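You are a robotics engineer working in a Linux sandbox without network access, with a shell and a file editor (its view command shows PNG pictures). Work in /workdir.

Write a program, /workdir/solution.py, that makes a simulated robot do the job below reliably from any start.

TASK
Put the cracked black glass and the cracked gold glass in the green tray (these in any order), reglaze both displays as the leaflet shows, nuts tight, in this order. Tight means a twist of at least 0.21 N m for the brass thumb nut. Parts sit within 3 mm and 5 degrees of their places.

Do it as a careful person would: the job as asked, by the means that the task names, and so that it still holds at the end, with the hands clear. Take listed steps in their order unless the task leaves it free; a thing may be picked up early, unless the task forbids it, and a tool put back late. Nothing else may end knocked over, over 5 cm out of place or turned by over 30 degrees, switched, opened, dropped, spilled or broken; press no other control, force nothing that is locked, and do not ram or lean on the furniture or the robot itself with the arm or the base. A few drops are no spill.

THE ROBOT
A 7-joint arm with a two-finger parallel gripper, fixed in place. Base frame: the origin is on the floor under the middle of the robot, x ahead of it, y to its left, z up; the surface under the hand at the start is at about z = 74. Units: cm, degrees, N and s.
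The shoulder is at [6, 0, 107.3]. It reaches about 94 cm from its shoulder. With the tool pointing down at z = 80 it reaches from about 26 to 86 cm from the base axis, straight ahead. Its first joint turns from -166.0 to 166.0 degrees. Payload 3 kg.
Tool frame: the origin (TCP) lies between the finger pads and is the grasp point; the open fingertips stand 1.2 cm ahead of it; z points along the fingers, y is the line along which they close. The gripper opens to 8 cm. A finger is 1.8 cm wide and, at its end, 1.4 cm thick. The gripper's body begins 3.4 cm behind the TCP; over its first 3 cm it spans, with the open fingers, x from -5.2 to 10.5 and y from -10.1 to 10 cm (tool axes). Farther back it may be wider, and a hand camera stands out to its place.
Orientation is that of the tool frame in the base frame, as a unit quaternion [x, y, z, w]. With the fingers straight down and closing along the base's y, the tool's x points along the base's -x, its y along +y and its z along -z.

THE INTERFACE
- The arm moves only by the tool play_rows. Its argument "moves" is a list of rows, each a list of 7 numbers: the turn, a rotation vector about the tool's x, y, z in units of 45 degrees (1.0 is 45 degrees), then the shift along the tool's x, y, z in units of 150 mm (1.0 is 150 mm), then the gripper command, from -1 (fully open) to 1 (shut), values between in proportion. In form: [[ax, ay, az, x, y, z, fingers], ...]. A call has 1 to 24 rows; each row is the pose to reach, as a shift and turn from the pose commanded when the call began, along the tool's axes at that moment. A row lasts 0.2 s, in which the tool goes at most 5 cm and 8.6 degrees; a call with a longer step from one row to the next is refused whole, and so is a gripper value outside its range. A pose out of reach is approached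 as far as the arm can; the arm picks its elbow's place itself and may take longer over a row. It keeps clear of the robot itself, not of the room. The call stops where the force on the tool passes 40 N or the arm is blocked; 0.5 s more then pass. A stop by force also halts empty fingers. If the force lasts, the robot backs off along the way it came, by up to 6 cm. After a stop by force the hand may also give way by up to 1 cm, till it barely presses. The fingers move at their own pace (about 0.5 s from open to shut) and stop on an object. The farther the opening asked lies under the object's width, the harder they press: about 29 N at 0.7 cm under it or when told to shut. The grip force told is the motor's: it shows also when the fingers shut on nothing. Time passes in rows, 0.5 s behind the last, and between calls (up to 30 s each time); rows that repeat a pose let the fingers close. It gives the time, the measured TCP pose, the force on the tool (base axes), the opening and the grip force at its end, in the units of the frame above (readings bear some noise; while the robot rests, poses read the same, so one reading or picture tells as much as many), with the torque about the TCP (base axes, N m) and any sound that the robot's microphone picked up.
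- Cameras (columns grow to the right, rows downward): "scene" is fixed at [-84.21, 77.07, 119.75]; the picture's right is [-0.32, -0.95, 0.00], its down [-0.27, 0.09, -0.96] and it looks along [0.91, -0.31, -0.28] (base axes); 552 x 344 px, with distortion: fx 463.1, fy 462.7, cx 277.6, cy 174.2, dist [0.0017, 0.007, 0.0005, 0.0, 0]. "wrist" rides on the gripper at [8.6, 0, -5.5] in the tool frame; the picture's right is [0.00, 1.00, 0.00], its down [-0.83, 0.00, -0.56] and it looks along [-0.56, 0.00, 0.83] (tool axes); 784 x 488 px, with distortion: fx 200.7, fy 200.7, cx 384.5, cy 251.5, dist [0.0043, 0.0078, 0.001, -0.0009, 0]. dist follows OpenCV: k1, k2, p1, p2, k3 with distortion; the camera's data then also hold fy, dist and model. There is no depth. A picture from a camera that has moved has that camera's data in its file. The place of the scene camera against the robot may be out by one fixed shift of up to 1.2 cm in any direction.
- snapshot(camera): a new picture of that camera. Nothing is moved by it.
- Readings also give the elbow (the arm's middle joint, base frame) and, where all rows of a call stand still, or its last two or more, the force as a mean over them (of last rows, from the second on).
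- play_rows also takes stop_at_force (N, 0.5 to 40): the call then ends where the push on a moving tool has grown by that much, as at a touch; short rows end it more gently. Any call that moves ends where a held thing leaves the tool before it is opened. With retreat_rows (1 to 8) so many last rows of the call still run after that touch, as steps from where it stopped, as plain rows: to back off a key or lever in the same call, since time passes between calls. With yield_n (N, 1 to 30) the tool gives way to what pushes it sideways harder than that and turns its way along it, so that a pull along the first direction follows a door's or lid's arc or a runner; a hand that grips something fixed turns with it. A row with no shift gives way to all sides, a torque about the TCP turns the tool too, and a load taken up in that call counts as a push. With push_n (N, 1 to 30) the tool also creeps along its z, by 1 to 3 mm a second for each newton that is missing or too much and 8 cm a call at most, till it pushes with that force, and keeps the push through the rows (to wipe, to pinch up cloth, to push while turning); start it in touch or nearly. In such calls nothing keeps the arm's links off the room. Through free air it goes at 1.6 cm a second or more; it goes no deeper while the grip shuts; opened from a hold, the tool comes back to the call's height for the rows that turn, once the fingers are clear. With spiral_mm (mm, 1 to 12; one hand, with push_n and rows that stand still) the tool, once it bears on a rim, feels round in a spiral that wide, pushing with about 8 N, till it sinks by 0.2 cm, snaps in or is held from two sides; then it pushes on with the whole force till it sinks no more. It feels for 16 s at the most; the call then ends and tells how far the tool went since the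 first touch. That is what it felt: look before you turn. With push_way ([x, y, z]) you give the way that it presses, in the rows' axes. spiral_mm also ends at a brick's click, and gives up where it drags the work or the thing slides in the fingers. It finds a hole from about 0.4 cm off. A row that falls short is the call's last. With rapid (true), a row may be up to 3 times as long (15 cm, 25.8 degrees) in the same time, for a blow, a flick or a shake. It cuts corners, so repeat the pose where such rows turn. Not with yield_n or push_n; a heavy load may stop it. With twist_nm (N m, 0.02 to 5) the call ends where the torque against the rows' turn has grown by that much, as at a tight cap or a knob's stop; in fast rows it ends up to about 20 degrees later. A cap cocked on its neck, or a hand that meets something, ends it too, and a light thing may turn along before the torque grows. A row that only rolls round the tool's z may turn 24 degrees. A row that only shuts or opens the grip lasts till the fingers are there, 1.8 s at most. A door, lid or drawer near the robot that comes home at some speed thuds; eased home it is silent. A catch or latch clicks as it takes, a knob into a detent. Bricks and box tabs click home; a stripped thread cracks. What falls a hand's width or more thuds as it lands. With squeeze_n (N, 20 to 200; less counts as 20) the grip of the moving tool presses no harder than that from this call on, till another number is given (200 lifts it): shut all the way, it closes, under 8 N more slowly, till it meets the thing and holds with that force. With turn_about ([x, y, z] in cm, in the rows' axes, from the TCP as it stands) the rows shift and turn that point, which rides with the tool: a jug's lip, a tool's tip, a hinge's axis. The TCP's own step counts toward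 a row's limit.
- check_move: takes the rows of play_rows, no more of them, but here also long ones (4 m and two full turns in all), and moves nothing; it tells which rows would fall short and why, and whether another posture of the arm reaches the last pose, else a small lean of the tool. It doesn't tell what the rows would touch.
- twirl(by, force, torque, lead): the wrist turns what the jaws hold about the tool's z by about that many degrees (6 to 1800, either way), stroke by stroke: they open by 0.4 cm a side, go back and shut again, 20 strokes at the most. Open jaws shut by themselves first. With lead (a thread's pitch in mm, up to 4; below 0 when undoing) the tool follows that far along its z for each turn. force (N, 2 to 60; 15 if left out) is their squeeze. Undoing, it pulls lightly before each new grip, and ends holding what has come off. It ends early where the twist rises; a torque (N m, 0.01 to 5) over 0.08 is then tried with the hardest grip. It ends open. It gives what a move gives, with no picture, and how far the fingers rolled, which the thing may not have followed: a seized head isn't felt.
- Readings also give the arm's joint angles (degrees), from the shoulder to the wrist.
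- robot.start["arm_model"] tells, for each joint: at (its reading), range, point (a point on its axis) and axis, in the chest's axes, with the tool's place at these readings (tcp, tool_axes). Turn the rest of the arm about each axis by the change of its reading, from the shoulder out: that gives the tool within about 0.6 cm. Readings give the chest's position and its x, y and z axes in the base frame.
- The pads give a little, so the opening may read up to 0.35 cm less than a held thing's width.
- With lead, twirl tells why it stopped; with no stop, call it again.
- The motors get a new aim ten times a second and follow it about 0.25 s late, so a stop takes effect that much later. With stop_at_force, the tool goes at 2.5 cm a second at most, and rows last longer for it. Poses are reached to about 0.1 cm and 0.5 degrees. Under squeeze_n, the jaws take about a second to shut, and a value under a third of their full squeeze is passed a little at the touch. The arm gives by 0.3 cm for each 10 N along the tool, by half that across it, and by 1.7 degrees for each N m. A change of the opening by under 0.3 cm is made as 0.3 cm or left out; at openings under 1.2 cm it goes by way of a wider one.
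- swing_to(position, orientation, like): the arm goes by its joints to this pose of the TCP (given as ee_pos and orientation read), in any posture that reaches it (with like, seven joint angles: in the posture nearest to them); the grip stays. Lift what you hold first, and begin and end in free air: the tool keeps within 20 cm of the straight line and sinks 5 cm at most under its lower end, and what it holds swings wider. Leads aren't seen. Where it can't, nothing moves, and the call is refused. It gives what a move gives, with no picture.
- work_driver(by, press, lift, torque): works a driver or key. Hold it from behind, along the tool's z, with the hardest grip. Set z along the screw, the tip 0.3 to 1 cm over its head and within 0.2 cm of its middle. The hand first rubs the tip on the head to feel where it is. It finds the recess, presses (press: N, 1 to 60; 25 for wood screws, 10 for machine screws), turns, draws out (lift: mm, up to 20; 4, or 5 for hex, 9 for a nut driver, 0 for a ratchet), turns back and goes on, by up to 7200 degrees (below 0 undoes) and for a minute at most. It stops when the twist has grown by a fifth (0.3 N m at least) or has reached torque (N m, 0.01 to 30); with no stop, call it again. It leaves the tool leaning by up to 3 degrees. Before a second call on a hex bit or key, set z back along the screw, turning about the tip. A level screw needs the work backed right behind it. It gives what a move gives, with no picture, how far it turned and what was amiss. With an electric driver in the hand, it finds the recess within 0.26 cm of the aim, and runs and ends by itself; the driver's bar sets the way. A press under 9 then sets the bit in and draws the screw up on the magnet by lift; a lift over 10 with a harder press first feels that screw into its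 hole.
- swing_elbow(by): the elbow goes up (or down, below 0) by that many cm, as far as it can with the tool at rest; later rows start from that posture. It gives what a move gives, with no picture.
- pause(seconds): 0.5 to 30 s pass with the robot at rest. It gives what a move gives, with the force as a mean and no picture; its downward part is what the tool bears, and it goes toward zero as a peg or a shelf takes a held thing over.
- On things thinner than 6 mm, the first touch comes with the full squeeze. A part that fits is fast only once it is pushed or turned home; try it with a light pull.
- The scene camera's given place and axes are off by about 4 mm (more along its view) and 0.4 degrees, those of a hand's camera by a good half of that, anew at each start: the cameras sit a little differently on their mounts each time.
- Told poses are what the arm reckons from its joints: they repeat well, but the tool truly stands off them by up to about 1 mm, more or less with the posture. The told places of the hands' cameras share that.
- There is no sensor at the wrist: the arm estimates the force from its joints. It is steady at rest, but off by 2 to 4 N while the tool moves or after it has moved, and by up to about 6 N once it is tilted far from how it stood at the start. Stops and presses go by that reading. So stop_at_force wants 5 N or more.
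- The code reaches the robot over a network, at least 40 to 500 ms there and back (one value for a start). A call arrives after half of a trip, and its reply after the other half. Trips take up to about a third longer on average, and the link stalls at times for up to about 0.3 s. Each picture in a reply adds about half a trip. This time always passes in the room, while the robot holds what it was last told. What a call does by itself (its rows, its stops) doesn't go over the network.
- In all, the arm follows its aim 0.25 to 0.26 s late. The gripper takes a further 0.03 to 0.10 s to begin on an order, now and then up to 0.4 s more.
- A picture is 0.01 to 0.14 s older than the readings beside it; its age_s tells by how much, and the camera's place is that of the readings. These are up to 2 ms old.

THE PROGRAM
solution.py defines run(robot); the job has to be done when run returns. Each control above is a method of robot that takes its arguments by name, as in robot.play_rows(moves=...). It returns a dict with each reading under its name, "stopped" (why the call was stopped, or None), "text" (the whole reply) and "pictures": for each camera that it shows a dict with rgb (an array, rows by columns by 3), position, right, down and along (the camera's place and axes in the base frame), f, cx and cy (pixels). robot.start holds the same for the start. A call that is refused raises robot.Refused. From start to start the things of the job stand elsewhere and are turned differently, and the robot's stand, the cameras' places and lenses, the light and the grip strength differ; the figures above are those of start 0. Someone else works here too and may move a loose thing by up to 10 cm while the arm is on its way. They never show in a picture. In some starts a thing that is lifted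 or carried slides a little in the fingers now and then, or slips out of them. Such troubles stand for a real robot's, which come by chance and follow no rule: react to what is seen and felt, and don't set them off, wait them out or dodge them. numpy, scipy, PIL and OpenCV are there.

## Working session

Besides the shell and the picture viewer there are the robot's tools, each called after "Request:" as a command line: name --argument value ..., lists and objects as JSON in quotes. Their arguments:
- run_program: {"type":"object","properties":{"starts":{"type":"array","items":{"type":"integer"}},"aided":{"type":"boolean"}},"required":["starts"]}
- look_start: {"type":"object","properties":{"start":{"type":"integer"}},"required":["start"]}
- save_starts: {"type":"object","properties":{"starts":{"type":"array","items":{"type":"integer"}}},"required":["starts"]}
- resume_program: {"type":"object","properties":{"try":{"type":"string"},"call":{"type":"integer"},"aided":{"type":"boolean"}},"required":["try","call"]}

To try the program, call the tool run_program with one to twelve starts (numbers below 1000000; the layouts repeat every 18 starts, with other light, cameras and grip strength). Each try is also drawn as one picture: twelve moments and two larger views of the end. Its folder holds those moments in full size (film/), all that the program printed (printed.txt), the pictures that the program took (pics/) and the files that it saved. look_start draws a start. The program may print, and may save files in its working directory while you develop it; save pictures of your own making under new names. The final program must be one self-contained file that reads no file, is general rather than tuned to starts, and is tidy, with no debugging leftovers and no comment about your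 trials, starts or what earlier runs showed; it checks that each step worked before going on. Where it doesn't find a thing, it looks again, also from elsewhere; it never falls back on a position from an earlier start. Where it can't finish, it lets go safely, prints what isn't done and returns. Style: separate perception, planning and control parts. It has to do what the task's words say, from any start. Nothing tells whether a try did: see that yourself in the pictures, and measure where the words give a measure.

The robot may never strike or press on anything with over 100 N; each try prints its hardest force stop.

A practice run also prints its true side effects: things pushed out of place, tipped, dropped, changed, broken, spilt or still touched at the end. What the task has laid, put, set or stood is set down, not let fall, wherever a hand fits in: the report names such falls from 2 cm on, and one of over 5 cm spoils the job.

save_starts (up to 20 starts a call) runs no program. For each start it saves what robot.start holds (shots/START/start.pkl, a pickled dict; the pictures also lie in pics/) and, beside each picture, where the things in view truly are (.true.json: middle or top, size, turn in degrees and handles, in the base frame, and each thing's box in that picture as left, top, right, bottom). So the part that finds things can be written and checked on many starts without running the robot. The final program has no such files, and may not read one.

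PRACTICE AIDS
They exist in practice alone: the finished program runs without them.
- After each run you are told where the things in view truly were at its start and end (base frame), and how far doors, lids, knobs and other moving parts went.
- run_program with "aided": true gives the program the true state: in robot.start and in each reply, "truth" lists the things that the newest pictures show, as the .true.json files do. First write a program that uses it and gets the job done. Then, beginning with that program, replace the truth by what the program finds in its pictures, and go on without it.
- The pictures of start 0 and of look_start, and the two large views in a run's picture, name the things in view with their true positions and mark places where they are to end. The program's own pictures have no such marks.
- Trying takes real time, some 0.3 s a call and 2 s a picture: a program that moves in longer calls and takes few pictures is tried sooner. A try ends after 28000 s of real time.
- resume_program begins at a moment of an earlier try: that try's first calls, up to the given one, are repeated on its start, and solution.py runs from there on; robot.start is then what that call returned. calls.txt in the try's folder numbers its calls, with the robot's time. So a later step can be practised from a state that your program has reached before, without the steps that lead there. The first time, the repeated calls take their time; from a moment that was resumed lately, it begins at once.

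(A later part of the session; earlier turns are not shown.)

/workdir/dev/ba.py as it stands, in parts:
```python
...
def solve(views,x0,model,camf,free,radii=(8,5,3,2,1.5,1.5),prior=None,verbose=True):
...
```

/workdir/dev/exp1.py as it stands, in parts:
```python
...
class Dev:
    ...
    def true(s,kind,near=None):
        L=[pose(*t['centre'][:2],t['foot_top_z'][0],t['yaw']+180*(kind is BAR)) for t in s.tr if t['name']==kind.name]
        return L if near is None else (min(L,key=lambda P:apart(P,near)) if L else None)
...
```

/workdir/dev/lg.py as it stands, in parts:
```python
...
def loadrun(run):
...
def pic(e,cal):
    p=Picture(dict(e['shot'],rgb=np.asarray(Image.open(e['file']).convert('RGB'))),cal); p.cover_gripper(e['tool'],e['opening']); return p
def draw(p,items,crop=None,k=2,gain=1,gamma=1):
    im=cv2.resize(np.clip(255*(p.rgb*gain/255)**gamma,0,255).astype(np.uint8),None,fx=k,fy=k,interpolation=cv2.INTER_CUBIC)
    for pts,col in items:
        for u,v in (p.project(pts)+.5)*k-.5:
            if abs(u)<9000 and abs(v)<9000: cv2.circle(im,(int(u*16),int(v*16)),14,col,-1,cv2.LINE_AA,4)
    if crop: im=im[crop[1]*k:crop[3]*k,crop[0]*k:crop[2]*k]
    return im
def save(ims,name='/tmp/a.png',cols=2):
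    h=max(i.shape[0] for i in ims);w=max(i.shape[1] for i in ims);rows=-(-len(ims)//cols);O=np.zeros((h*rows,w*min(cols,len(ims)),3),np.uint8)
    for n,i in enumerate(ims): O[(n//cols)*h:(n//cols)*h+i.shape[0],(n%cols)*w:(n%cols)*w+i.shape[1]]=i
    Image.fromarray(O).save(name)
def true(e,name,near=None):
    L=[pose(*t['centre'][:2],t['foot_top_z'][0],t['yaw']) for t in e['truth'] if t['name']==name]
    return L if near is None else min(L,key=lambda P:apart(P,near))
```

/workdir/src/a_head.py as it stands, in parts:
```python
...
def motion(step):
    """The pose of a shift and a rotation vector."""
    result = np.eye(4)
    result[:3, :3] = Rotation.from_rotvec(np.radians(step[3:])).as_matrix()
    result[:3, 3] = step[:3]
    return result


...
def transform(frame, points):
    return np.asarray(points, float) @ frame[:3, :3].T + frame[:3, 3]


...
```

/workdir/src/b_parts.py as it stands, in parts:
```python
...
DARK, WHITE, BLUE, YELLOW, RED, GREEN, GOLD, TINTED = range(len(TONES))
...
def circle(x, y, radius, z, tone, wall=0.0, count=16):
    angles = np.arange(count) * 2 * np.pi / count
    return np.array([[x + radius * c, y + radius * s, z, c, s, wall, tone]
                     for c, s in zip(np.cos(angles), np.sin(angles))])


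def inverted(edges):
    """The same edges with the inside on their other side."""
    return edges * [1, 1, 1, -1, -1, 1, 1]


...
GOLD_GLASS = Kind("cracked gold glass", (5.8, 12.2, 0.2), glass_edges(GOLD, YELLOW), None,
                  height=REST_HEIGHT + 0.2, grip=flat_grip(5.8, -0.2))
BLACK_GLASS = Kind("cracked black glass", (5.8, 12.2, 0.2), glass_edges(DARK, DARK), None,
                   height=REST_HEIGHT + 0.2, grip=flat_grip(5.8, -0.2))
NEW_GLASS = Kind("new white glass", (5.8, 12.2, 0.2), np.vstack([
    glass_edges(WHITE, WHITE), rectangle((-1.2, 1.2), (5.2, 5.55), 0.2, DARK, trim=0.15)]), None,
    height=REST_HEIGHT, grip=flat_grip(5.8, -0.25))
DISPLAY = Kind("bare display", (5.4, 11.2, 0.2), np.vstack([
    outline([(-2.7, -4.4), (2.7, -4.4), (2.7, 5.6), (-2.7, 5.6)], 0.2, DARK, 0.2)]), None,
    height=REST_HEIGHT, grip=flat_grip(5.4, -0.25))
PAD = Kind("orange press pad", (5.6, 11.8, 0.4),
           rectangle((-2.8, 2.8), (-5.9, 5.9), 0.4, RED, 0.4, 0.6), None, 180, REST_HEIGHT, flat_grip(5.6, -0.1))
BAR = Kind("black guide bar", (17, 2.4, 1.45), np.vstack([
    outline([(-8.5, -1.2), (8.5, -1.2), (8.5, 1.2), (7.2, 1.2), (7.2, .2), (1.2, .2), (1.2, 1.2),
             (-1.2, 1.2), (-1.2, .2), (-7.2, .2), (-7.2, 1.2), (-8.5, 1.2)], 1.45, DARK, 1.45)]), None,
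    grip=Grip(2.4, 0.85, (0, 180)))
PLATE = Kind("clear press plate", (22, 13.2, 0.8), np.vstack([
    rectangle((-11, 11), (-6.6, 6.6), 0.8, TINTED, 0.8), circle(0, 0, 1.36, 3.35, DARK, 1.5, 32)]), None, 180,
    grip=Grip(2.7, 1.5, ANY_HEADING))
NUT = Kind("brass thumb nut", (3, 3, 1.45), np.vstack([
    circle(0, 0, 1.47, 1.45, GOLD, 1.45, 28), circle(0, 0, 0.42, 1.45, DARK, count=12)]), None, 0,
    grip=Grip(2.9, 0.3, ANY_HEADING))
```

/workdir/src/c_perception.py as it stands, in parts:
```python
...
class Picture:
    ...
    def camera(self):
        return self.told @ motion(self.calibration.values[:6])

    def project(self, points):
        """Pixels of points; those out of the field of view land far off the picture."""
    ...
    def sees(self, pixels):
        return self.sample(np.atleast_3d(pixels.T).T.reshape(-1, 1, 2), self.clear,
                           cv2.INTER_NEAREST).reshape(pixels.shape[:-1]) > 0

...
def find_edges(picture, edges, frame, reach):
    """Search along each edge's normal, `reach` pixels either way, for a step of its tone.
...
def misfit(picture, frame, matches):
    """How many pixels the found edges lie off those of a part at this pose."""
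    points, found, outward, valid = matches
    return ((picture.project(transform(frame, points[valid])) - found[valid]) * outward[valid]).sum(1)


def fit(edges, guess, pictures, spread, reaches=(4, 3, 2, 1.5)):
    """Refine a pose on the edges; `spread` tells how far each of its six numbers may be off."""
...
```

Request:
resume_program --try "011_start9" --call 408 --aided true

```text
start 9: the program ran to its end; ended at 914 s after 33 calls; force stops 0; side effects: none; picture: runs/014_start9/film.png
truly, at the start (base frame, cm): cracked black glass middle [40.0, 39.3, 76.8], turned -76.0 degrees; scrap top [64.1, 35.3, 74.4], turned -112.0 degrees; cracked gold glass middle [42.1, 30.3, 76.8], turned -76.0 degrees; bare display middle [38.4, 38.9, 76.6], turned -76.0 degrees; new white glass middle [42.2, -9.6, 76.6], turned -88.0 degrees; orange press pad middle [43.7, 50.8, 76.7], turned -105.0 degrees; black guide bar middle [67.2, 11.9, 74.7], turned -116.0 degrees; bare display middle [40.6, 30.0, 76.6], turned -76.0 degrees; new white glass middle [42.6, -18.8, 76.6], turned -88.0 degrees; orange press pad middle [61.6, 53.7, 76.7], turned -79.0 degrees; black guide bar middle [34.3, 12.1, 74.7], turned -88.0 degrees; clear press plate middle [59.2, -18.1, 75.7], turned 96.0 degrees; brass thumb nut middle [41.2, -27.7, 74.7], turned 131.0 degrees; brass thumb nut middle [32.2, -14.3, 74.7], turned 80.0 degrees; bonding mould middle [51.5, 11.1, 76.8], turned -90.0 degrees; display rest middle [39.5, 34.4, 75.2], turned -76.0 degrees
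truly, at the end (base frame, cm): cracked black glass middle [63.5, 33.7, 74.7], turned -112.0 degrees; scrap top [64.1, 35.2, 74.4], turned -113.0 degrees; cracked gold glass middle [64.9, 37.0, 74.5], turned -113.0 degrees; bare display middle [51.4, 6.9, 76.7], turned -90.0 degrees; new white glass middle [51.4, 7.0, 77.3], turned -92.0 degrees; orange press pad middle [51.4, 6.9, 77.6], turned -92.0 degrees; black guide bar middle [57.9, 11.1, 76.7], turned -90.0 degrees; new white glass middle [51.5, 15.3, 76.9], turned -91.0 degrees; orange press pad middle [51.4, 15.4, 77.2], turned 89.0 degrees; black guide bar middle [45.0, 11.2, 76.8], turned 90.0 degrees; clear press plate middle [51.6, 10.6, 80.9], turned 89.0 degrees; brass thumb nut middle [51.4, 1.3, 78.9], turned -85.0 degrees; brass thumb nut middle [32.2, -14.3, 74.7], turned 80.0 degrees; bonding mould middle [51.5, 11.1, 76.8], turned -90.0 degrees; new glass rest middle [42.4, -14.2, 75.2], turned -88.0 degrees; leaflet middle [86.2, 10.2, 87.3], turned -93.0 degrees
0)]
  +2 900.0  80.14 [-1.8, -2.5, 1.5] 0.51 2.89 37.0 [([51.4, 1.3, 78.9], -85.0, 0)]
  +2 901.3  80.14 [-1.6, -1.1, 2.4] 0.45 2.89 38.8 [([51.4, 1.3, 78.9], -85.0, 0)]
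  +2 902.6  80.14 [-1.3, 0.3, 2.5] 0.22 2.93 40.6 [([51.4, 1.3, 78.9], -85.0, 0)]
  +2 903.8  80.14 [-1.7, -1.0, 2.3] 0.43 2.93 42.2 [([51.4, 1.3, 78.9], -85.0, 0)]
  +2 905.1  80.14 [-1.2, -1.4, 1.9] 0.26 2.93 44.5 [([51.4, 1.3, 78.9], -85.0, 0)]
  +2 906.4  80.14 [-1.7, 0.1, 2.2] 0.16 2.93 46.0 [([51.4, 1.3, 78.9], -85.0, 0)]
  +2 907.6  80.14 [-1.3, -0.4, 1.7] 0.11 2.93 47.9 [([51.4, 1.3, 78.9], -85.0, 0)]
  +2 908.9  80.14 [-0.9, 0.1, 2.6] 0.21 2.93 49.8 [([51.4, 1.3, 78.9], -85.0, 0)]
  +2 910.1  80.14 [-0.5, -0.4, 2.3] 0.15 2.89 51.4 [([51.4, 1.3, 78.9], -85.0, 0)]
  +2 911.4  80.14 [-0.6, -1.0, 2.5] 0.11 2.89 53.2 [([51.4, 1.3, 78.9], -85.0, 0)]
  +2 912.6  80.14 [-1.2, -0.4, 2.6] -0.07 2.89 55.0 [([51.4, 1.3, 78.9], -85.0, 0)]
open 914.1  80.14 [-0.9, -0.5, 2.9] -0.06 4.37 55.4 [([51.4, 1.3, 78.9], -85.0, 0)]
............................................................................................................................................................................................................................................................................................................................................................................................................................................................................................................................................................................................................................................................................................................................................................................................................................................................................................................................................................................................................................................................................................................................................................................................................................................................................................................................................................................................................................................................................................................................................................
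```

```bash
cd /workdir; cut -c1-300 runs/014_start9/printed.txt | tail -n +4 | head -n -1
```

```text
twirl 679.5  80.39 [-1.4, -1.0, 2.7] -0.01 4.56 118.4 [([51.5, 1.3, 79.4], -169.0, 0)]
fingers rolled: 1070.0
strokes: 7
twirl 741.4  80.21 [-1.7, -0.1, 1.5] 0.03 4.56 118.4 [([51.5, 1.3, 79.1], 23.0, 0)]
fingers rolled: 900.0
strokes: 6
twirl 807.7  80.2 [-0.9, -0.6, 1.8] -0.03 4.45 118.5 [([51.4, 1.3, 79.0], 12.0, 0)]
fingers rolled: 900.0
strokes: 6
twirl 883.1 the twist at the wrist rose to the torque asked for 80.14 [-0.5, -0.2, 2.2] -0.15 4.64 17.0 [([51.4, 1.3, 78.9], -84.0, 0)]
fingers rolled: 775.0
strokes: 7
stopped: the twist at the wrist rose to the torque asked for
grip 884.8  80.14 [-0.5, -0.3, 2.2] -0.16 2.93 17.0 [([51.4, 1.3, 78.9], -84.0, 0)]
  +2 886.1  80.14 [-1.1, -0.6, 1.3] 0.15 2.93 18.0 [([51.4, 1.3, 78.9], -85.0, 0)]
  +2 887.5  80.14 [-0.4, -1.5, 2.7] 0.24 2.93 19.9 [([51.4, 1.3, 78.9], -85.0, 0)]
  +2 888.7  80.14 [-0.4, -1.0, 2.6] 0.16 2.93 21.8 [([51.4, 1.3, 78.9], -85.0, 0)]
  +2 890.0  80.14 [-0.4, -0.2, 2.3] 0.12 2.93 23.5 [([51.4, 1.3, 78.9], -85.0, 0)]
  +2 891.2  80.14 [-1.9, -0.7, 2.9] 0.15 2.89 25.4 [([51.4, 1.3, 78.9], -85.0, 0)]
  +2 892.5  80.14 [-0.7, -1.6, 2.2] 0.11 2.89 27.0 [([51.4, 1.3, 78.9], -85.0, 0)]
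  +2 893.8  80.14 [-1.6, -1.1, 2.4] -0.07 2.89 29.1 [([51.4, 1.3, 78.9], -85.0, 0)]
  +2 895.0  80.14 [-0.3, -0.9, 2.3] 0.13 2.85 30.5 [([51.4, 1.3, 78.9], -85.0, 0)]
  +2 896.3  80.14 [-1.6, -0.9, 1.9] 0.22 2.85 32.1 [([51.4, 1.3, 78.9], -85.0, 0)]
  +2 897.5  80.14 [-1.0, -1.1, 1.9] 0.33 2.85 33.9 [([51.4, 1.3, 78.9], -85.0, 0)]
  +2 898.8  80.14 [-0.8, 0.0, 2.8] 0.61 2.85 34.8 [([51.4, 1.3, 78.9], -85.0, 0)]
  +2 900.0  80.14 [-1.8, -2.5, 1.5] 0.51 2.89 37.0 [([51.4, 1.3, 78.9], -85.0, 0)]
  +2 901.3  80.14 [-1.6, -1.1, 2.4] 0.45 2.89 38.8 [([51.4, 1.3, 78.9], -85.0, 0)]
  +2 902.6  80.14 [-1.3, 0.3, 2.5] 0.22 2.93 40.6 [([51.4, 1.3, 78.9], -85.0, 0)]
  +2 903.8  80.14 [-1.7, -1.0, 2.3] 0.43 2.93 42.2 [([51.4, 1.3, 78.9], -85.0, 0)]
  +2 905.1  80.14 [-1.2, -1.4, 1.9] 0.26 2.93 44.5 [([51.4, 1.3, 78.9], -85.0, 0)]
  +2 906.4  80.14 [-1.7, 0.1, 2.2] 0.16 2.93 46.0 [([51.4, 1.3, 78.9], -85.0, 0)]
  +2 907.6  80.14 [-1.3, -0.4, 1.7] 0.11 2.93 47.9 [([51.4, 1.3, 78.9], -85.0, 0)]
  +2 908.9  80.14 [-0.9, 0.1, 2.6] 0.21 2.93 49.8 [([51.4, 1.3, 78.9], -85.0, 0)]
  +2 910.1  80.14 [-0.5, -0.4, 2.3] 0.15 2.89 51.4 [([51.4, 1.3, 78.9], -85.0, 0)]
  +2 911.4  80.14 [-0.6, -1.0, 2.5] 0.11 2.89 53.2 [([51.4, 1.3, 78.9], -85.0, 0)]
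  +2 912.6  80.14 [-1.2, -0.4, 2.6] -0.07 2.89 55.0 [([51.4, 1.3, 78.9], -85.0, 0)]
open 914.1  80.14 [-0.9, -0.5, 2.9] -0.06 4.37 55.4 [([51.4, 1.3, 78.9], -85.0, 0)]
```

```bash
cd /workdir
cat >> dev/lg.py <<'EOF'
def overlay(p,kind,P,crop=None,k=2,gamma=.75):
    m=find_edges(p,kind.edges,P,1.5); pts=transform(P,m[0]); e=np.full(len(pts),9.); e[m[3]]=misfit(p,P,m)
    if crop is None:
        px=p.project(transform(P,kind.corners)); a=np.clip(px.min(0)-15,0,[784,488]).astype(int); b=np.clip(px.max(0)+15,0,[784,488]).astype(int); crop=(*a,*b)
    return draw(p,[(pts[abs(e)<.45],(0,255,0)),(pts[(abs(e)>=.45)&(abs(e)<.9)],(0,160,255)),(pts[abs(e)>=.9],(255,0,0))],crop,k,1,gamma)
def strip(ims,name='/tmp/a.png',width=1900):
    rows=[[]]
    for i in ims:
        if sum(j.shape[1] for j in rows[-1])+i.shape[1]>width and rows[-1]: rows.append([])
        rows[-1].append(i)
    O=np.zeros((sum(max(i.shape[0] for i in r) for r in rows),max(sum(i.shape[1] for i in r) for r in rows),3),np.uint8); y=0
    for r in rows:
        x=0
        for i in r: O[y:y+i.shape[0],x:x+i.shape[1]]=i; x+=i.shape[1]
        y+=max(i.shape[0] for i in r)
    Image.fromarray(O).save(name)
EOF
sed -i "s/t\['foot_top_z'\]\[0\],t\['yaw'\]) for/t['foot_top_z'][0],t['yaw']+180*('guide bar' in name)) for/" dev/lg.py
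cat > /tmp/t.py <<'EOF'
exec(open('/workdir/dev/lg.py').read())
M,cal,E=loadrun('011')
ims=[]
L=lambda s:[e for e in E if e['label']==s]
for kind,lab,n,k in ((GOLD_GLASS,'hover1.8',0,3),(BAR,'over1.5',1,2),(BAR,'after',0,2),(NUT,'hover1.8',0,6),(NUT,'over1.0',0,5),(NEW_GLASS,'hover1.8',0,3),(PLATE,'hover4',0,2)):
    e=L(kind.name+' '+lab)[n]; p=pic(e,cal); f=fit(kind.edges,true(e,kind.name,e['tool']),[p],[.3,.3,.1,.5,.5,2]); ims.append(overlay(p,kind,f.pose,k=k))
strip(ims)
EOF
python3 /tmp/t.py
```

```text
(no output)
```

View /tmp/a.png

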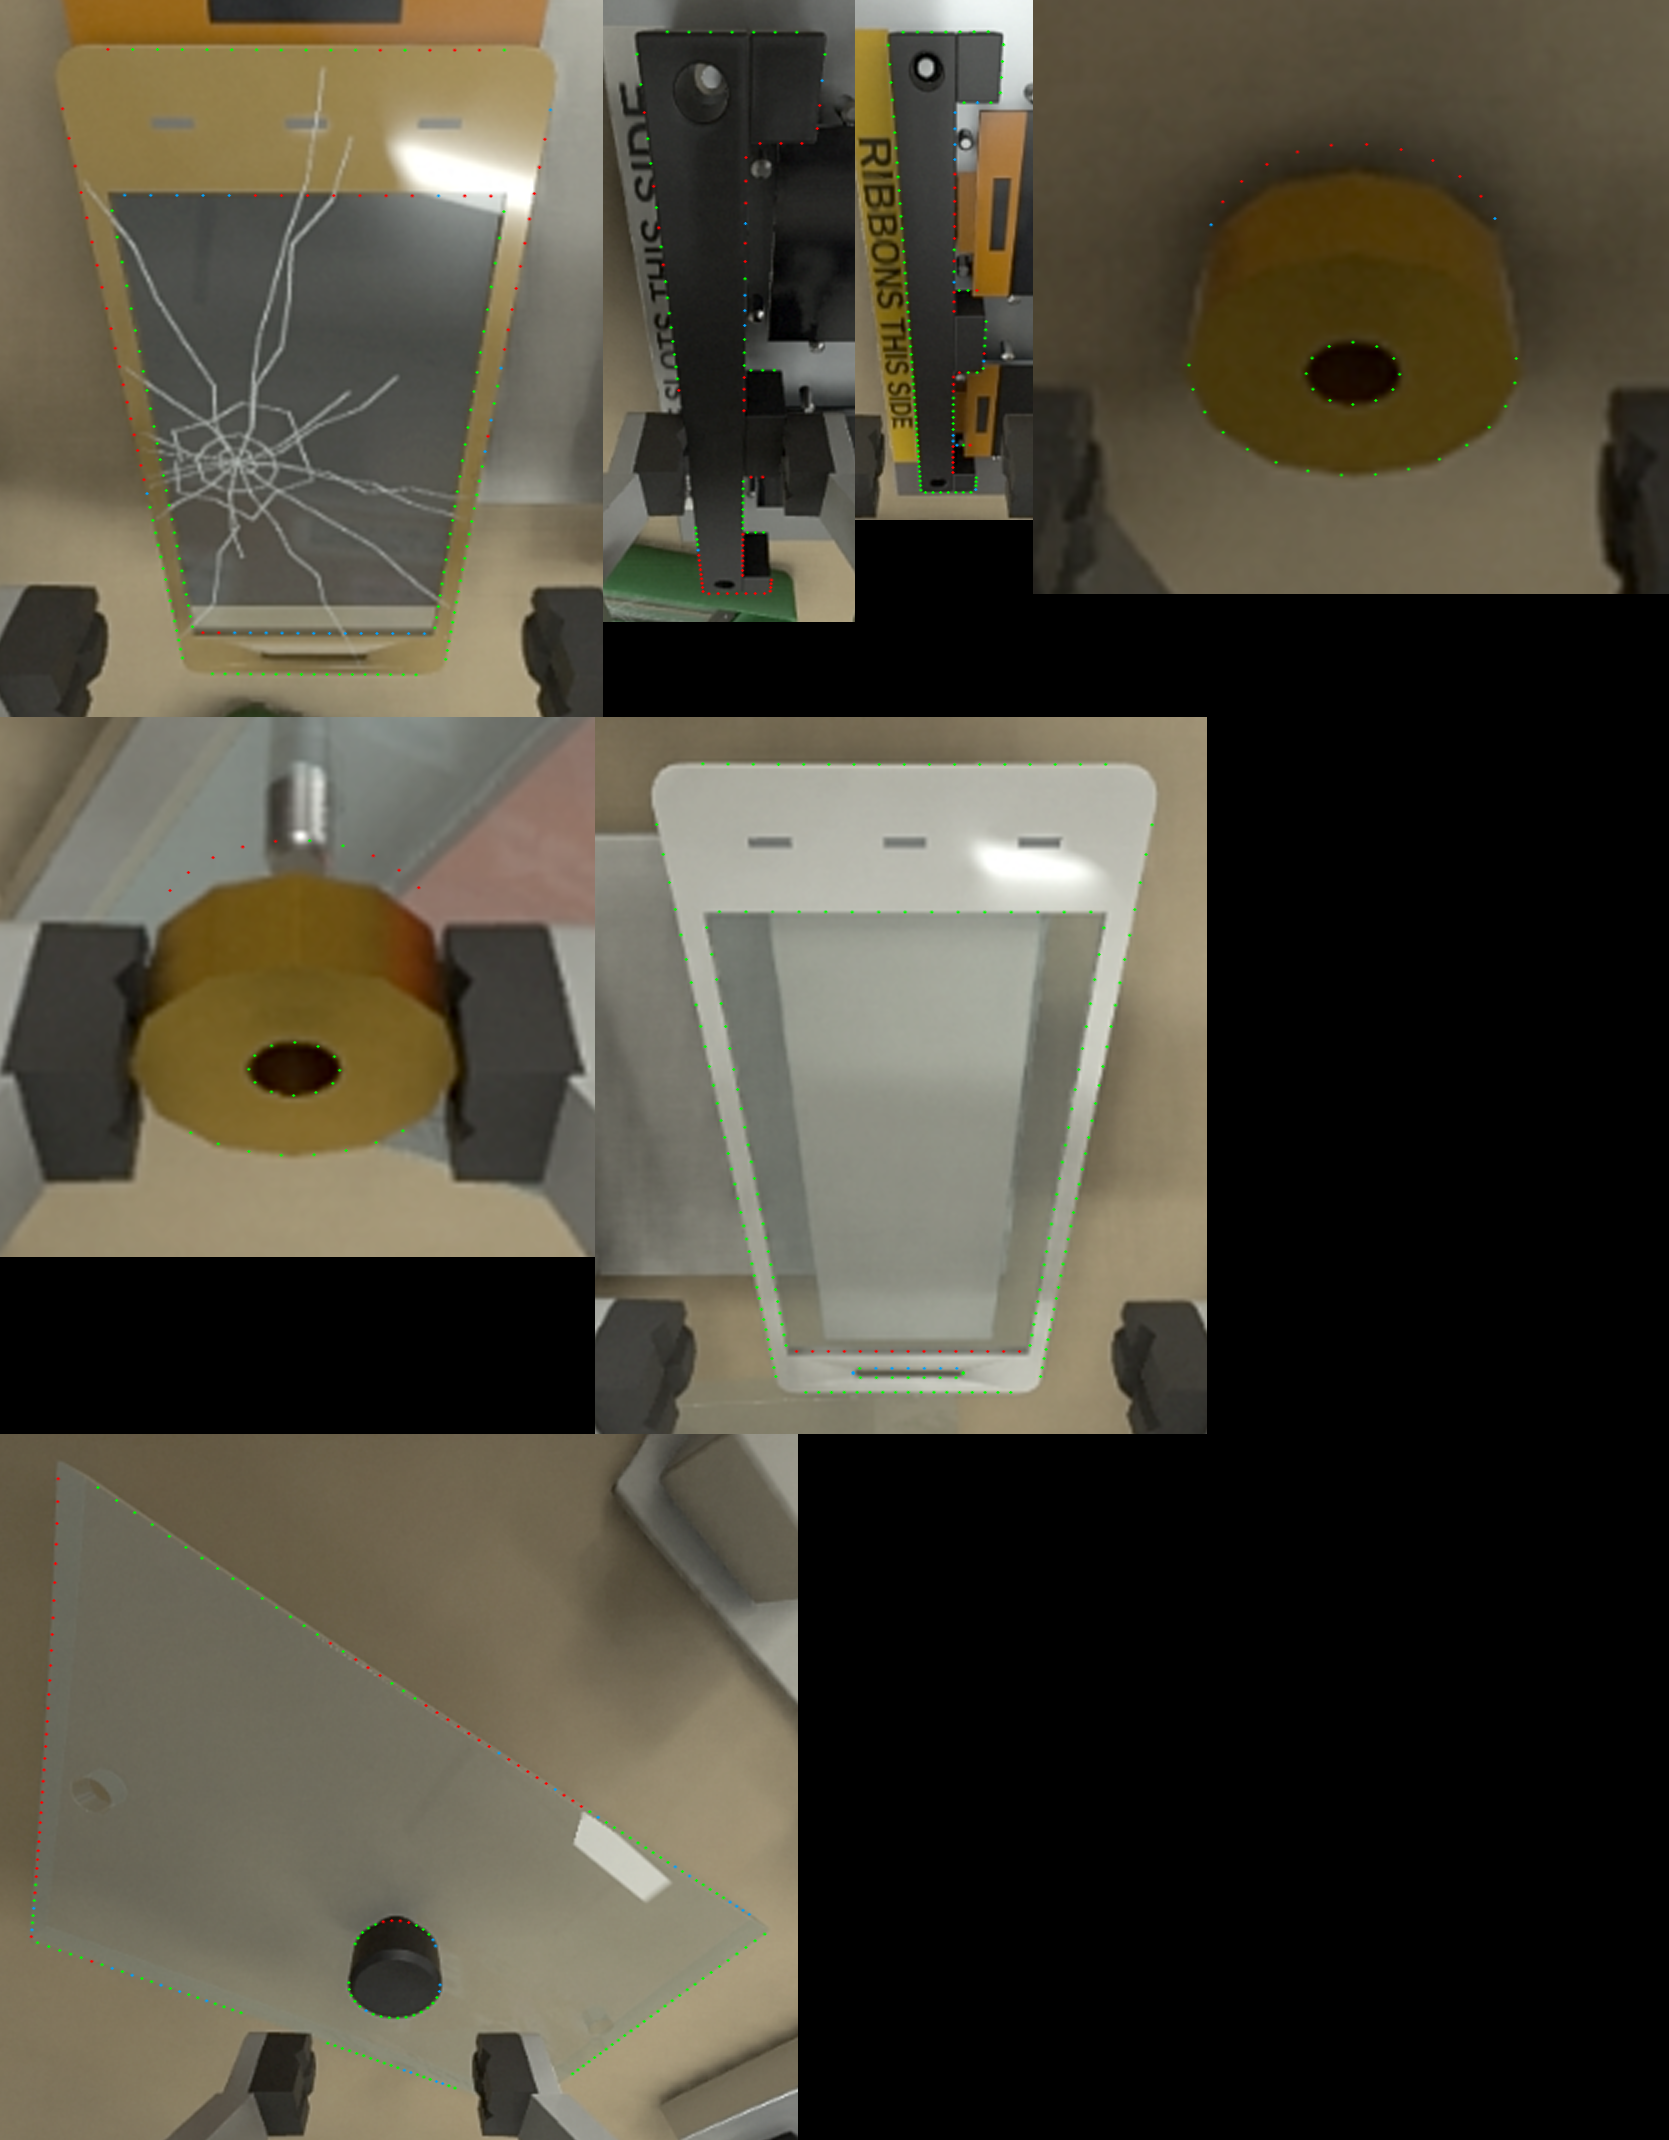

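```bash
cd /workdir && cat > dev/dims.py <<'EOF'
exec(open('/workdir/dev/lg.py').read())
np.set_printoptions(precision=3)
def fitdims(make,d0,groups,free=(0,1,5),sd=.1):
    """groups: list of (pose, pictures)"""
    d0=np.array(d0,float); x=np.zeros(len(d0)+len(free)*len(groups))
    def P(x,i):
        s=np.zeros(6); s[list(free)]=x[len(d0)+i*len(free):][:len(free)]; return groups[i][0]@motion(s)
    for reach in (5,3,2,1.5):
        e0=make(*(d0+x[:len(d0)])); ms=[]
        for i,(G,ps) in enumerate(groups):
            for p in ps:
                F=P(x,i); eye=np.linalg.solve(F,p.camera[:,3])[:3]; face=((eye[:2]-e0[:,:2])*e0[:,3:5]).sum(1)>0
                pts=e0[:,:3].copy(); pts[:,2]-=e0[:,5]*face; idx=np.where(p.sees(p.project(transform(F,pts))))[0]
                ms.append((i,p,face,idx,find_edges(p,e0,F,reach)))
        def err(x):
            e=make(*(d0+x[:len(d0)])); out=[x[:len(d0)]/sd*.3]
            for i,p,face,idx,m in ms:
                pts=e[:,:3].copy(); pts[:,2]-=e[:,5]*face; out.append(misfit(p,P(x,i),(pts[idx],*m[1:])))
            return np.concatenate(out)
        r=least_squares(err,x,loss='cauchy',f_scale=reach/5); x=r.x
    return d0+x[:len(d0)],np.median(abs(r.fun)),(abs(r.fun)<.9).mean()
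def scaled(e,fn): return e
runs=[loadrun(r) for r in ('009','011')]
def groups(kind,labs=('hover4','hover1.8','straddle')):
    G=[]
    for M,cal,E in runs:
        idx=[i for i,e in enumerate(E) if e['label']==kind.name+' hover4']
        for i in idx:
            P=true(E[i],kind.name,E[i]['tool']); P[2,3]=M[2,3]-2+kind.height; ps=[pic(e,cal) for e in E[i:i+3]]
            G.append((fit(kind.edges,P,ps,[.3,.3,1e-3,1e-3,1e-3,2]).pose,ps))
    return G
def rect(x,y0,y1,z,tone,wall,trim,n=(14,28)):
    C=[(-x,y0),(x,y0),(x,y1),(-x,y1)]; R=[]
    for k in range(4):
        a,b=np.array(C[k]),np.array(C[(k+1)%4]); L=np.linalg.norm(b-a); u=(b-a)/L
        R+=[[*(a+s*u),z,u[1],-u[0],wall,tone] for s in np.linspace(trim,L-trim,n[k%2])]
    return np.array(R)
if __name__=='__main__':
    print('plate',fitdims(lambda a,b,t,r,h,w:np.vstack([rect(a,-b,b,t,TINTED,t,.3,(60,36)),circle(0,0,r,h,DARK,w,32)]),[11,6.6,.8,1.36,3.35,1.5],groups(PLATE)))
    print('nut',fitdims(lambda r,h,w,q:np.vstack([circle(0,0,r,h,GOLD,w,28),circle(0,0,q,h,DARK,count=12)]),[1.47,1.45,1.05,.42],groups(NUT)))
    for k,t,t2 in ((NEW_GLASS,WHITE,WHITE),(GOLD_GLASS,YELLOW,YELLOW),(BLACK_GLASS,DARK,DARK)):
        print(k.name,fitdims(lambda a,b,c,y0,y1:np.vstack([rect(a,-b,b,.2,t,.2,.6),inverted(rect(c,y0,y1,.2,t2,0,.2))]),[2.9,6.1,2.55,-4.5,4.6],groups(k)))
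    print('display',fitdims(lambda a,y0,y1,s,tx,ty:np.vstack([rect(a,y0,y1,.2,DARK,.2,.2)[14:],inverted(rect(a,y0,y1,.2,YELLOW,0,.2)[:14]),rect(a,s,y0,.2,YELLOW,0,.2,(14,3))[[0,1,2,11,12,13,14,15,16,31,32,33]],rect(tx,ty,s,.2,YELLOW,0,.15,(6,2))[[0,1,2,3,4,5,6,7,14,15]]]),[2.7,-4.4,5.6,-5.6,1.2,-6.15],groups(DISPLAY)))
    print('pad',fitdims(lambda a,b,t:rect(a,-b,b,t,RED,t,.6),[2.8,5.9,.4],groups(PAD)))
EOF
python3 dev/dims.py
```

```text
plate (array([10.989,  6.548,  0.775,  1.381,  3.289,  1.488]), np.float64(0.28546374551661013), np.float64(0.8552361396303901))
nut (array([1.468, 1.513, 1.102, 0.42 ]), np.float64(0.16988270801415317), np.float64(0.9512195121951219))
new white glass (array([ 2.885,  6.077,  2.539, -4.476,  4.696]), np.float64(0.1626979089038304), np.float64(0.9879214896829391))
cracked gold glass (array([ 2.904,  6.146,  2.553, -4.504,  4.719]), np.float64(0.18550589520310118), np.float64(0.993006993006993))
cracked black glass (array([ 2.9  ,  6.11 ,  2.551, -4.515,  4.452]), np.float64(0.1702155803305221), np.float64(0.9681069958847737))
display (array([ 2.698, -4.467,  5.615, -5.605,  1.19 , -6.106]), np.float64(0.13490506093437996), np.float64(0.987460815047022))
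pad (array([2.785, 5.885, 0.379]), np.float64(0.13706939405961752), np.float64(1.0))
```

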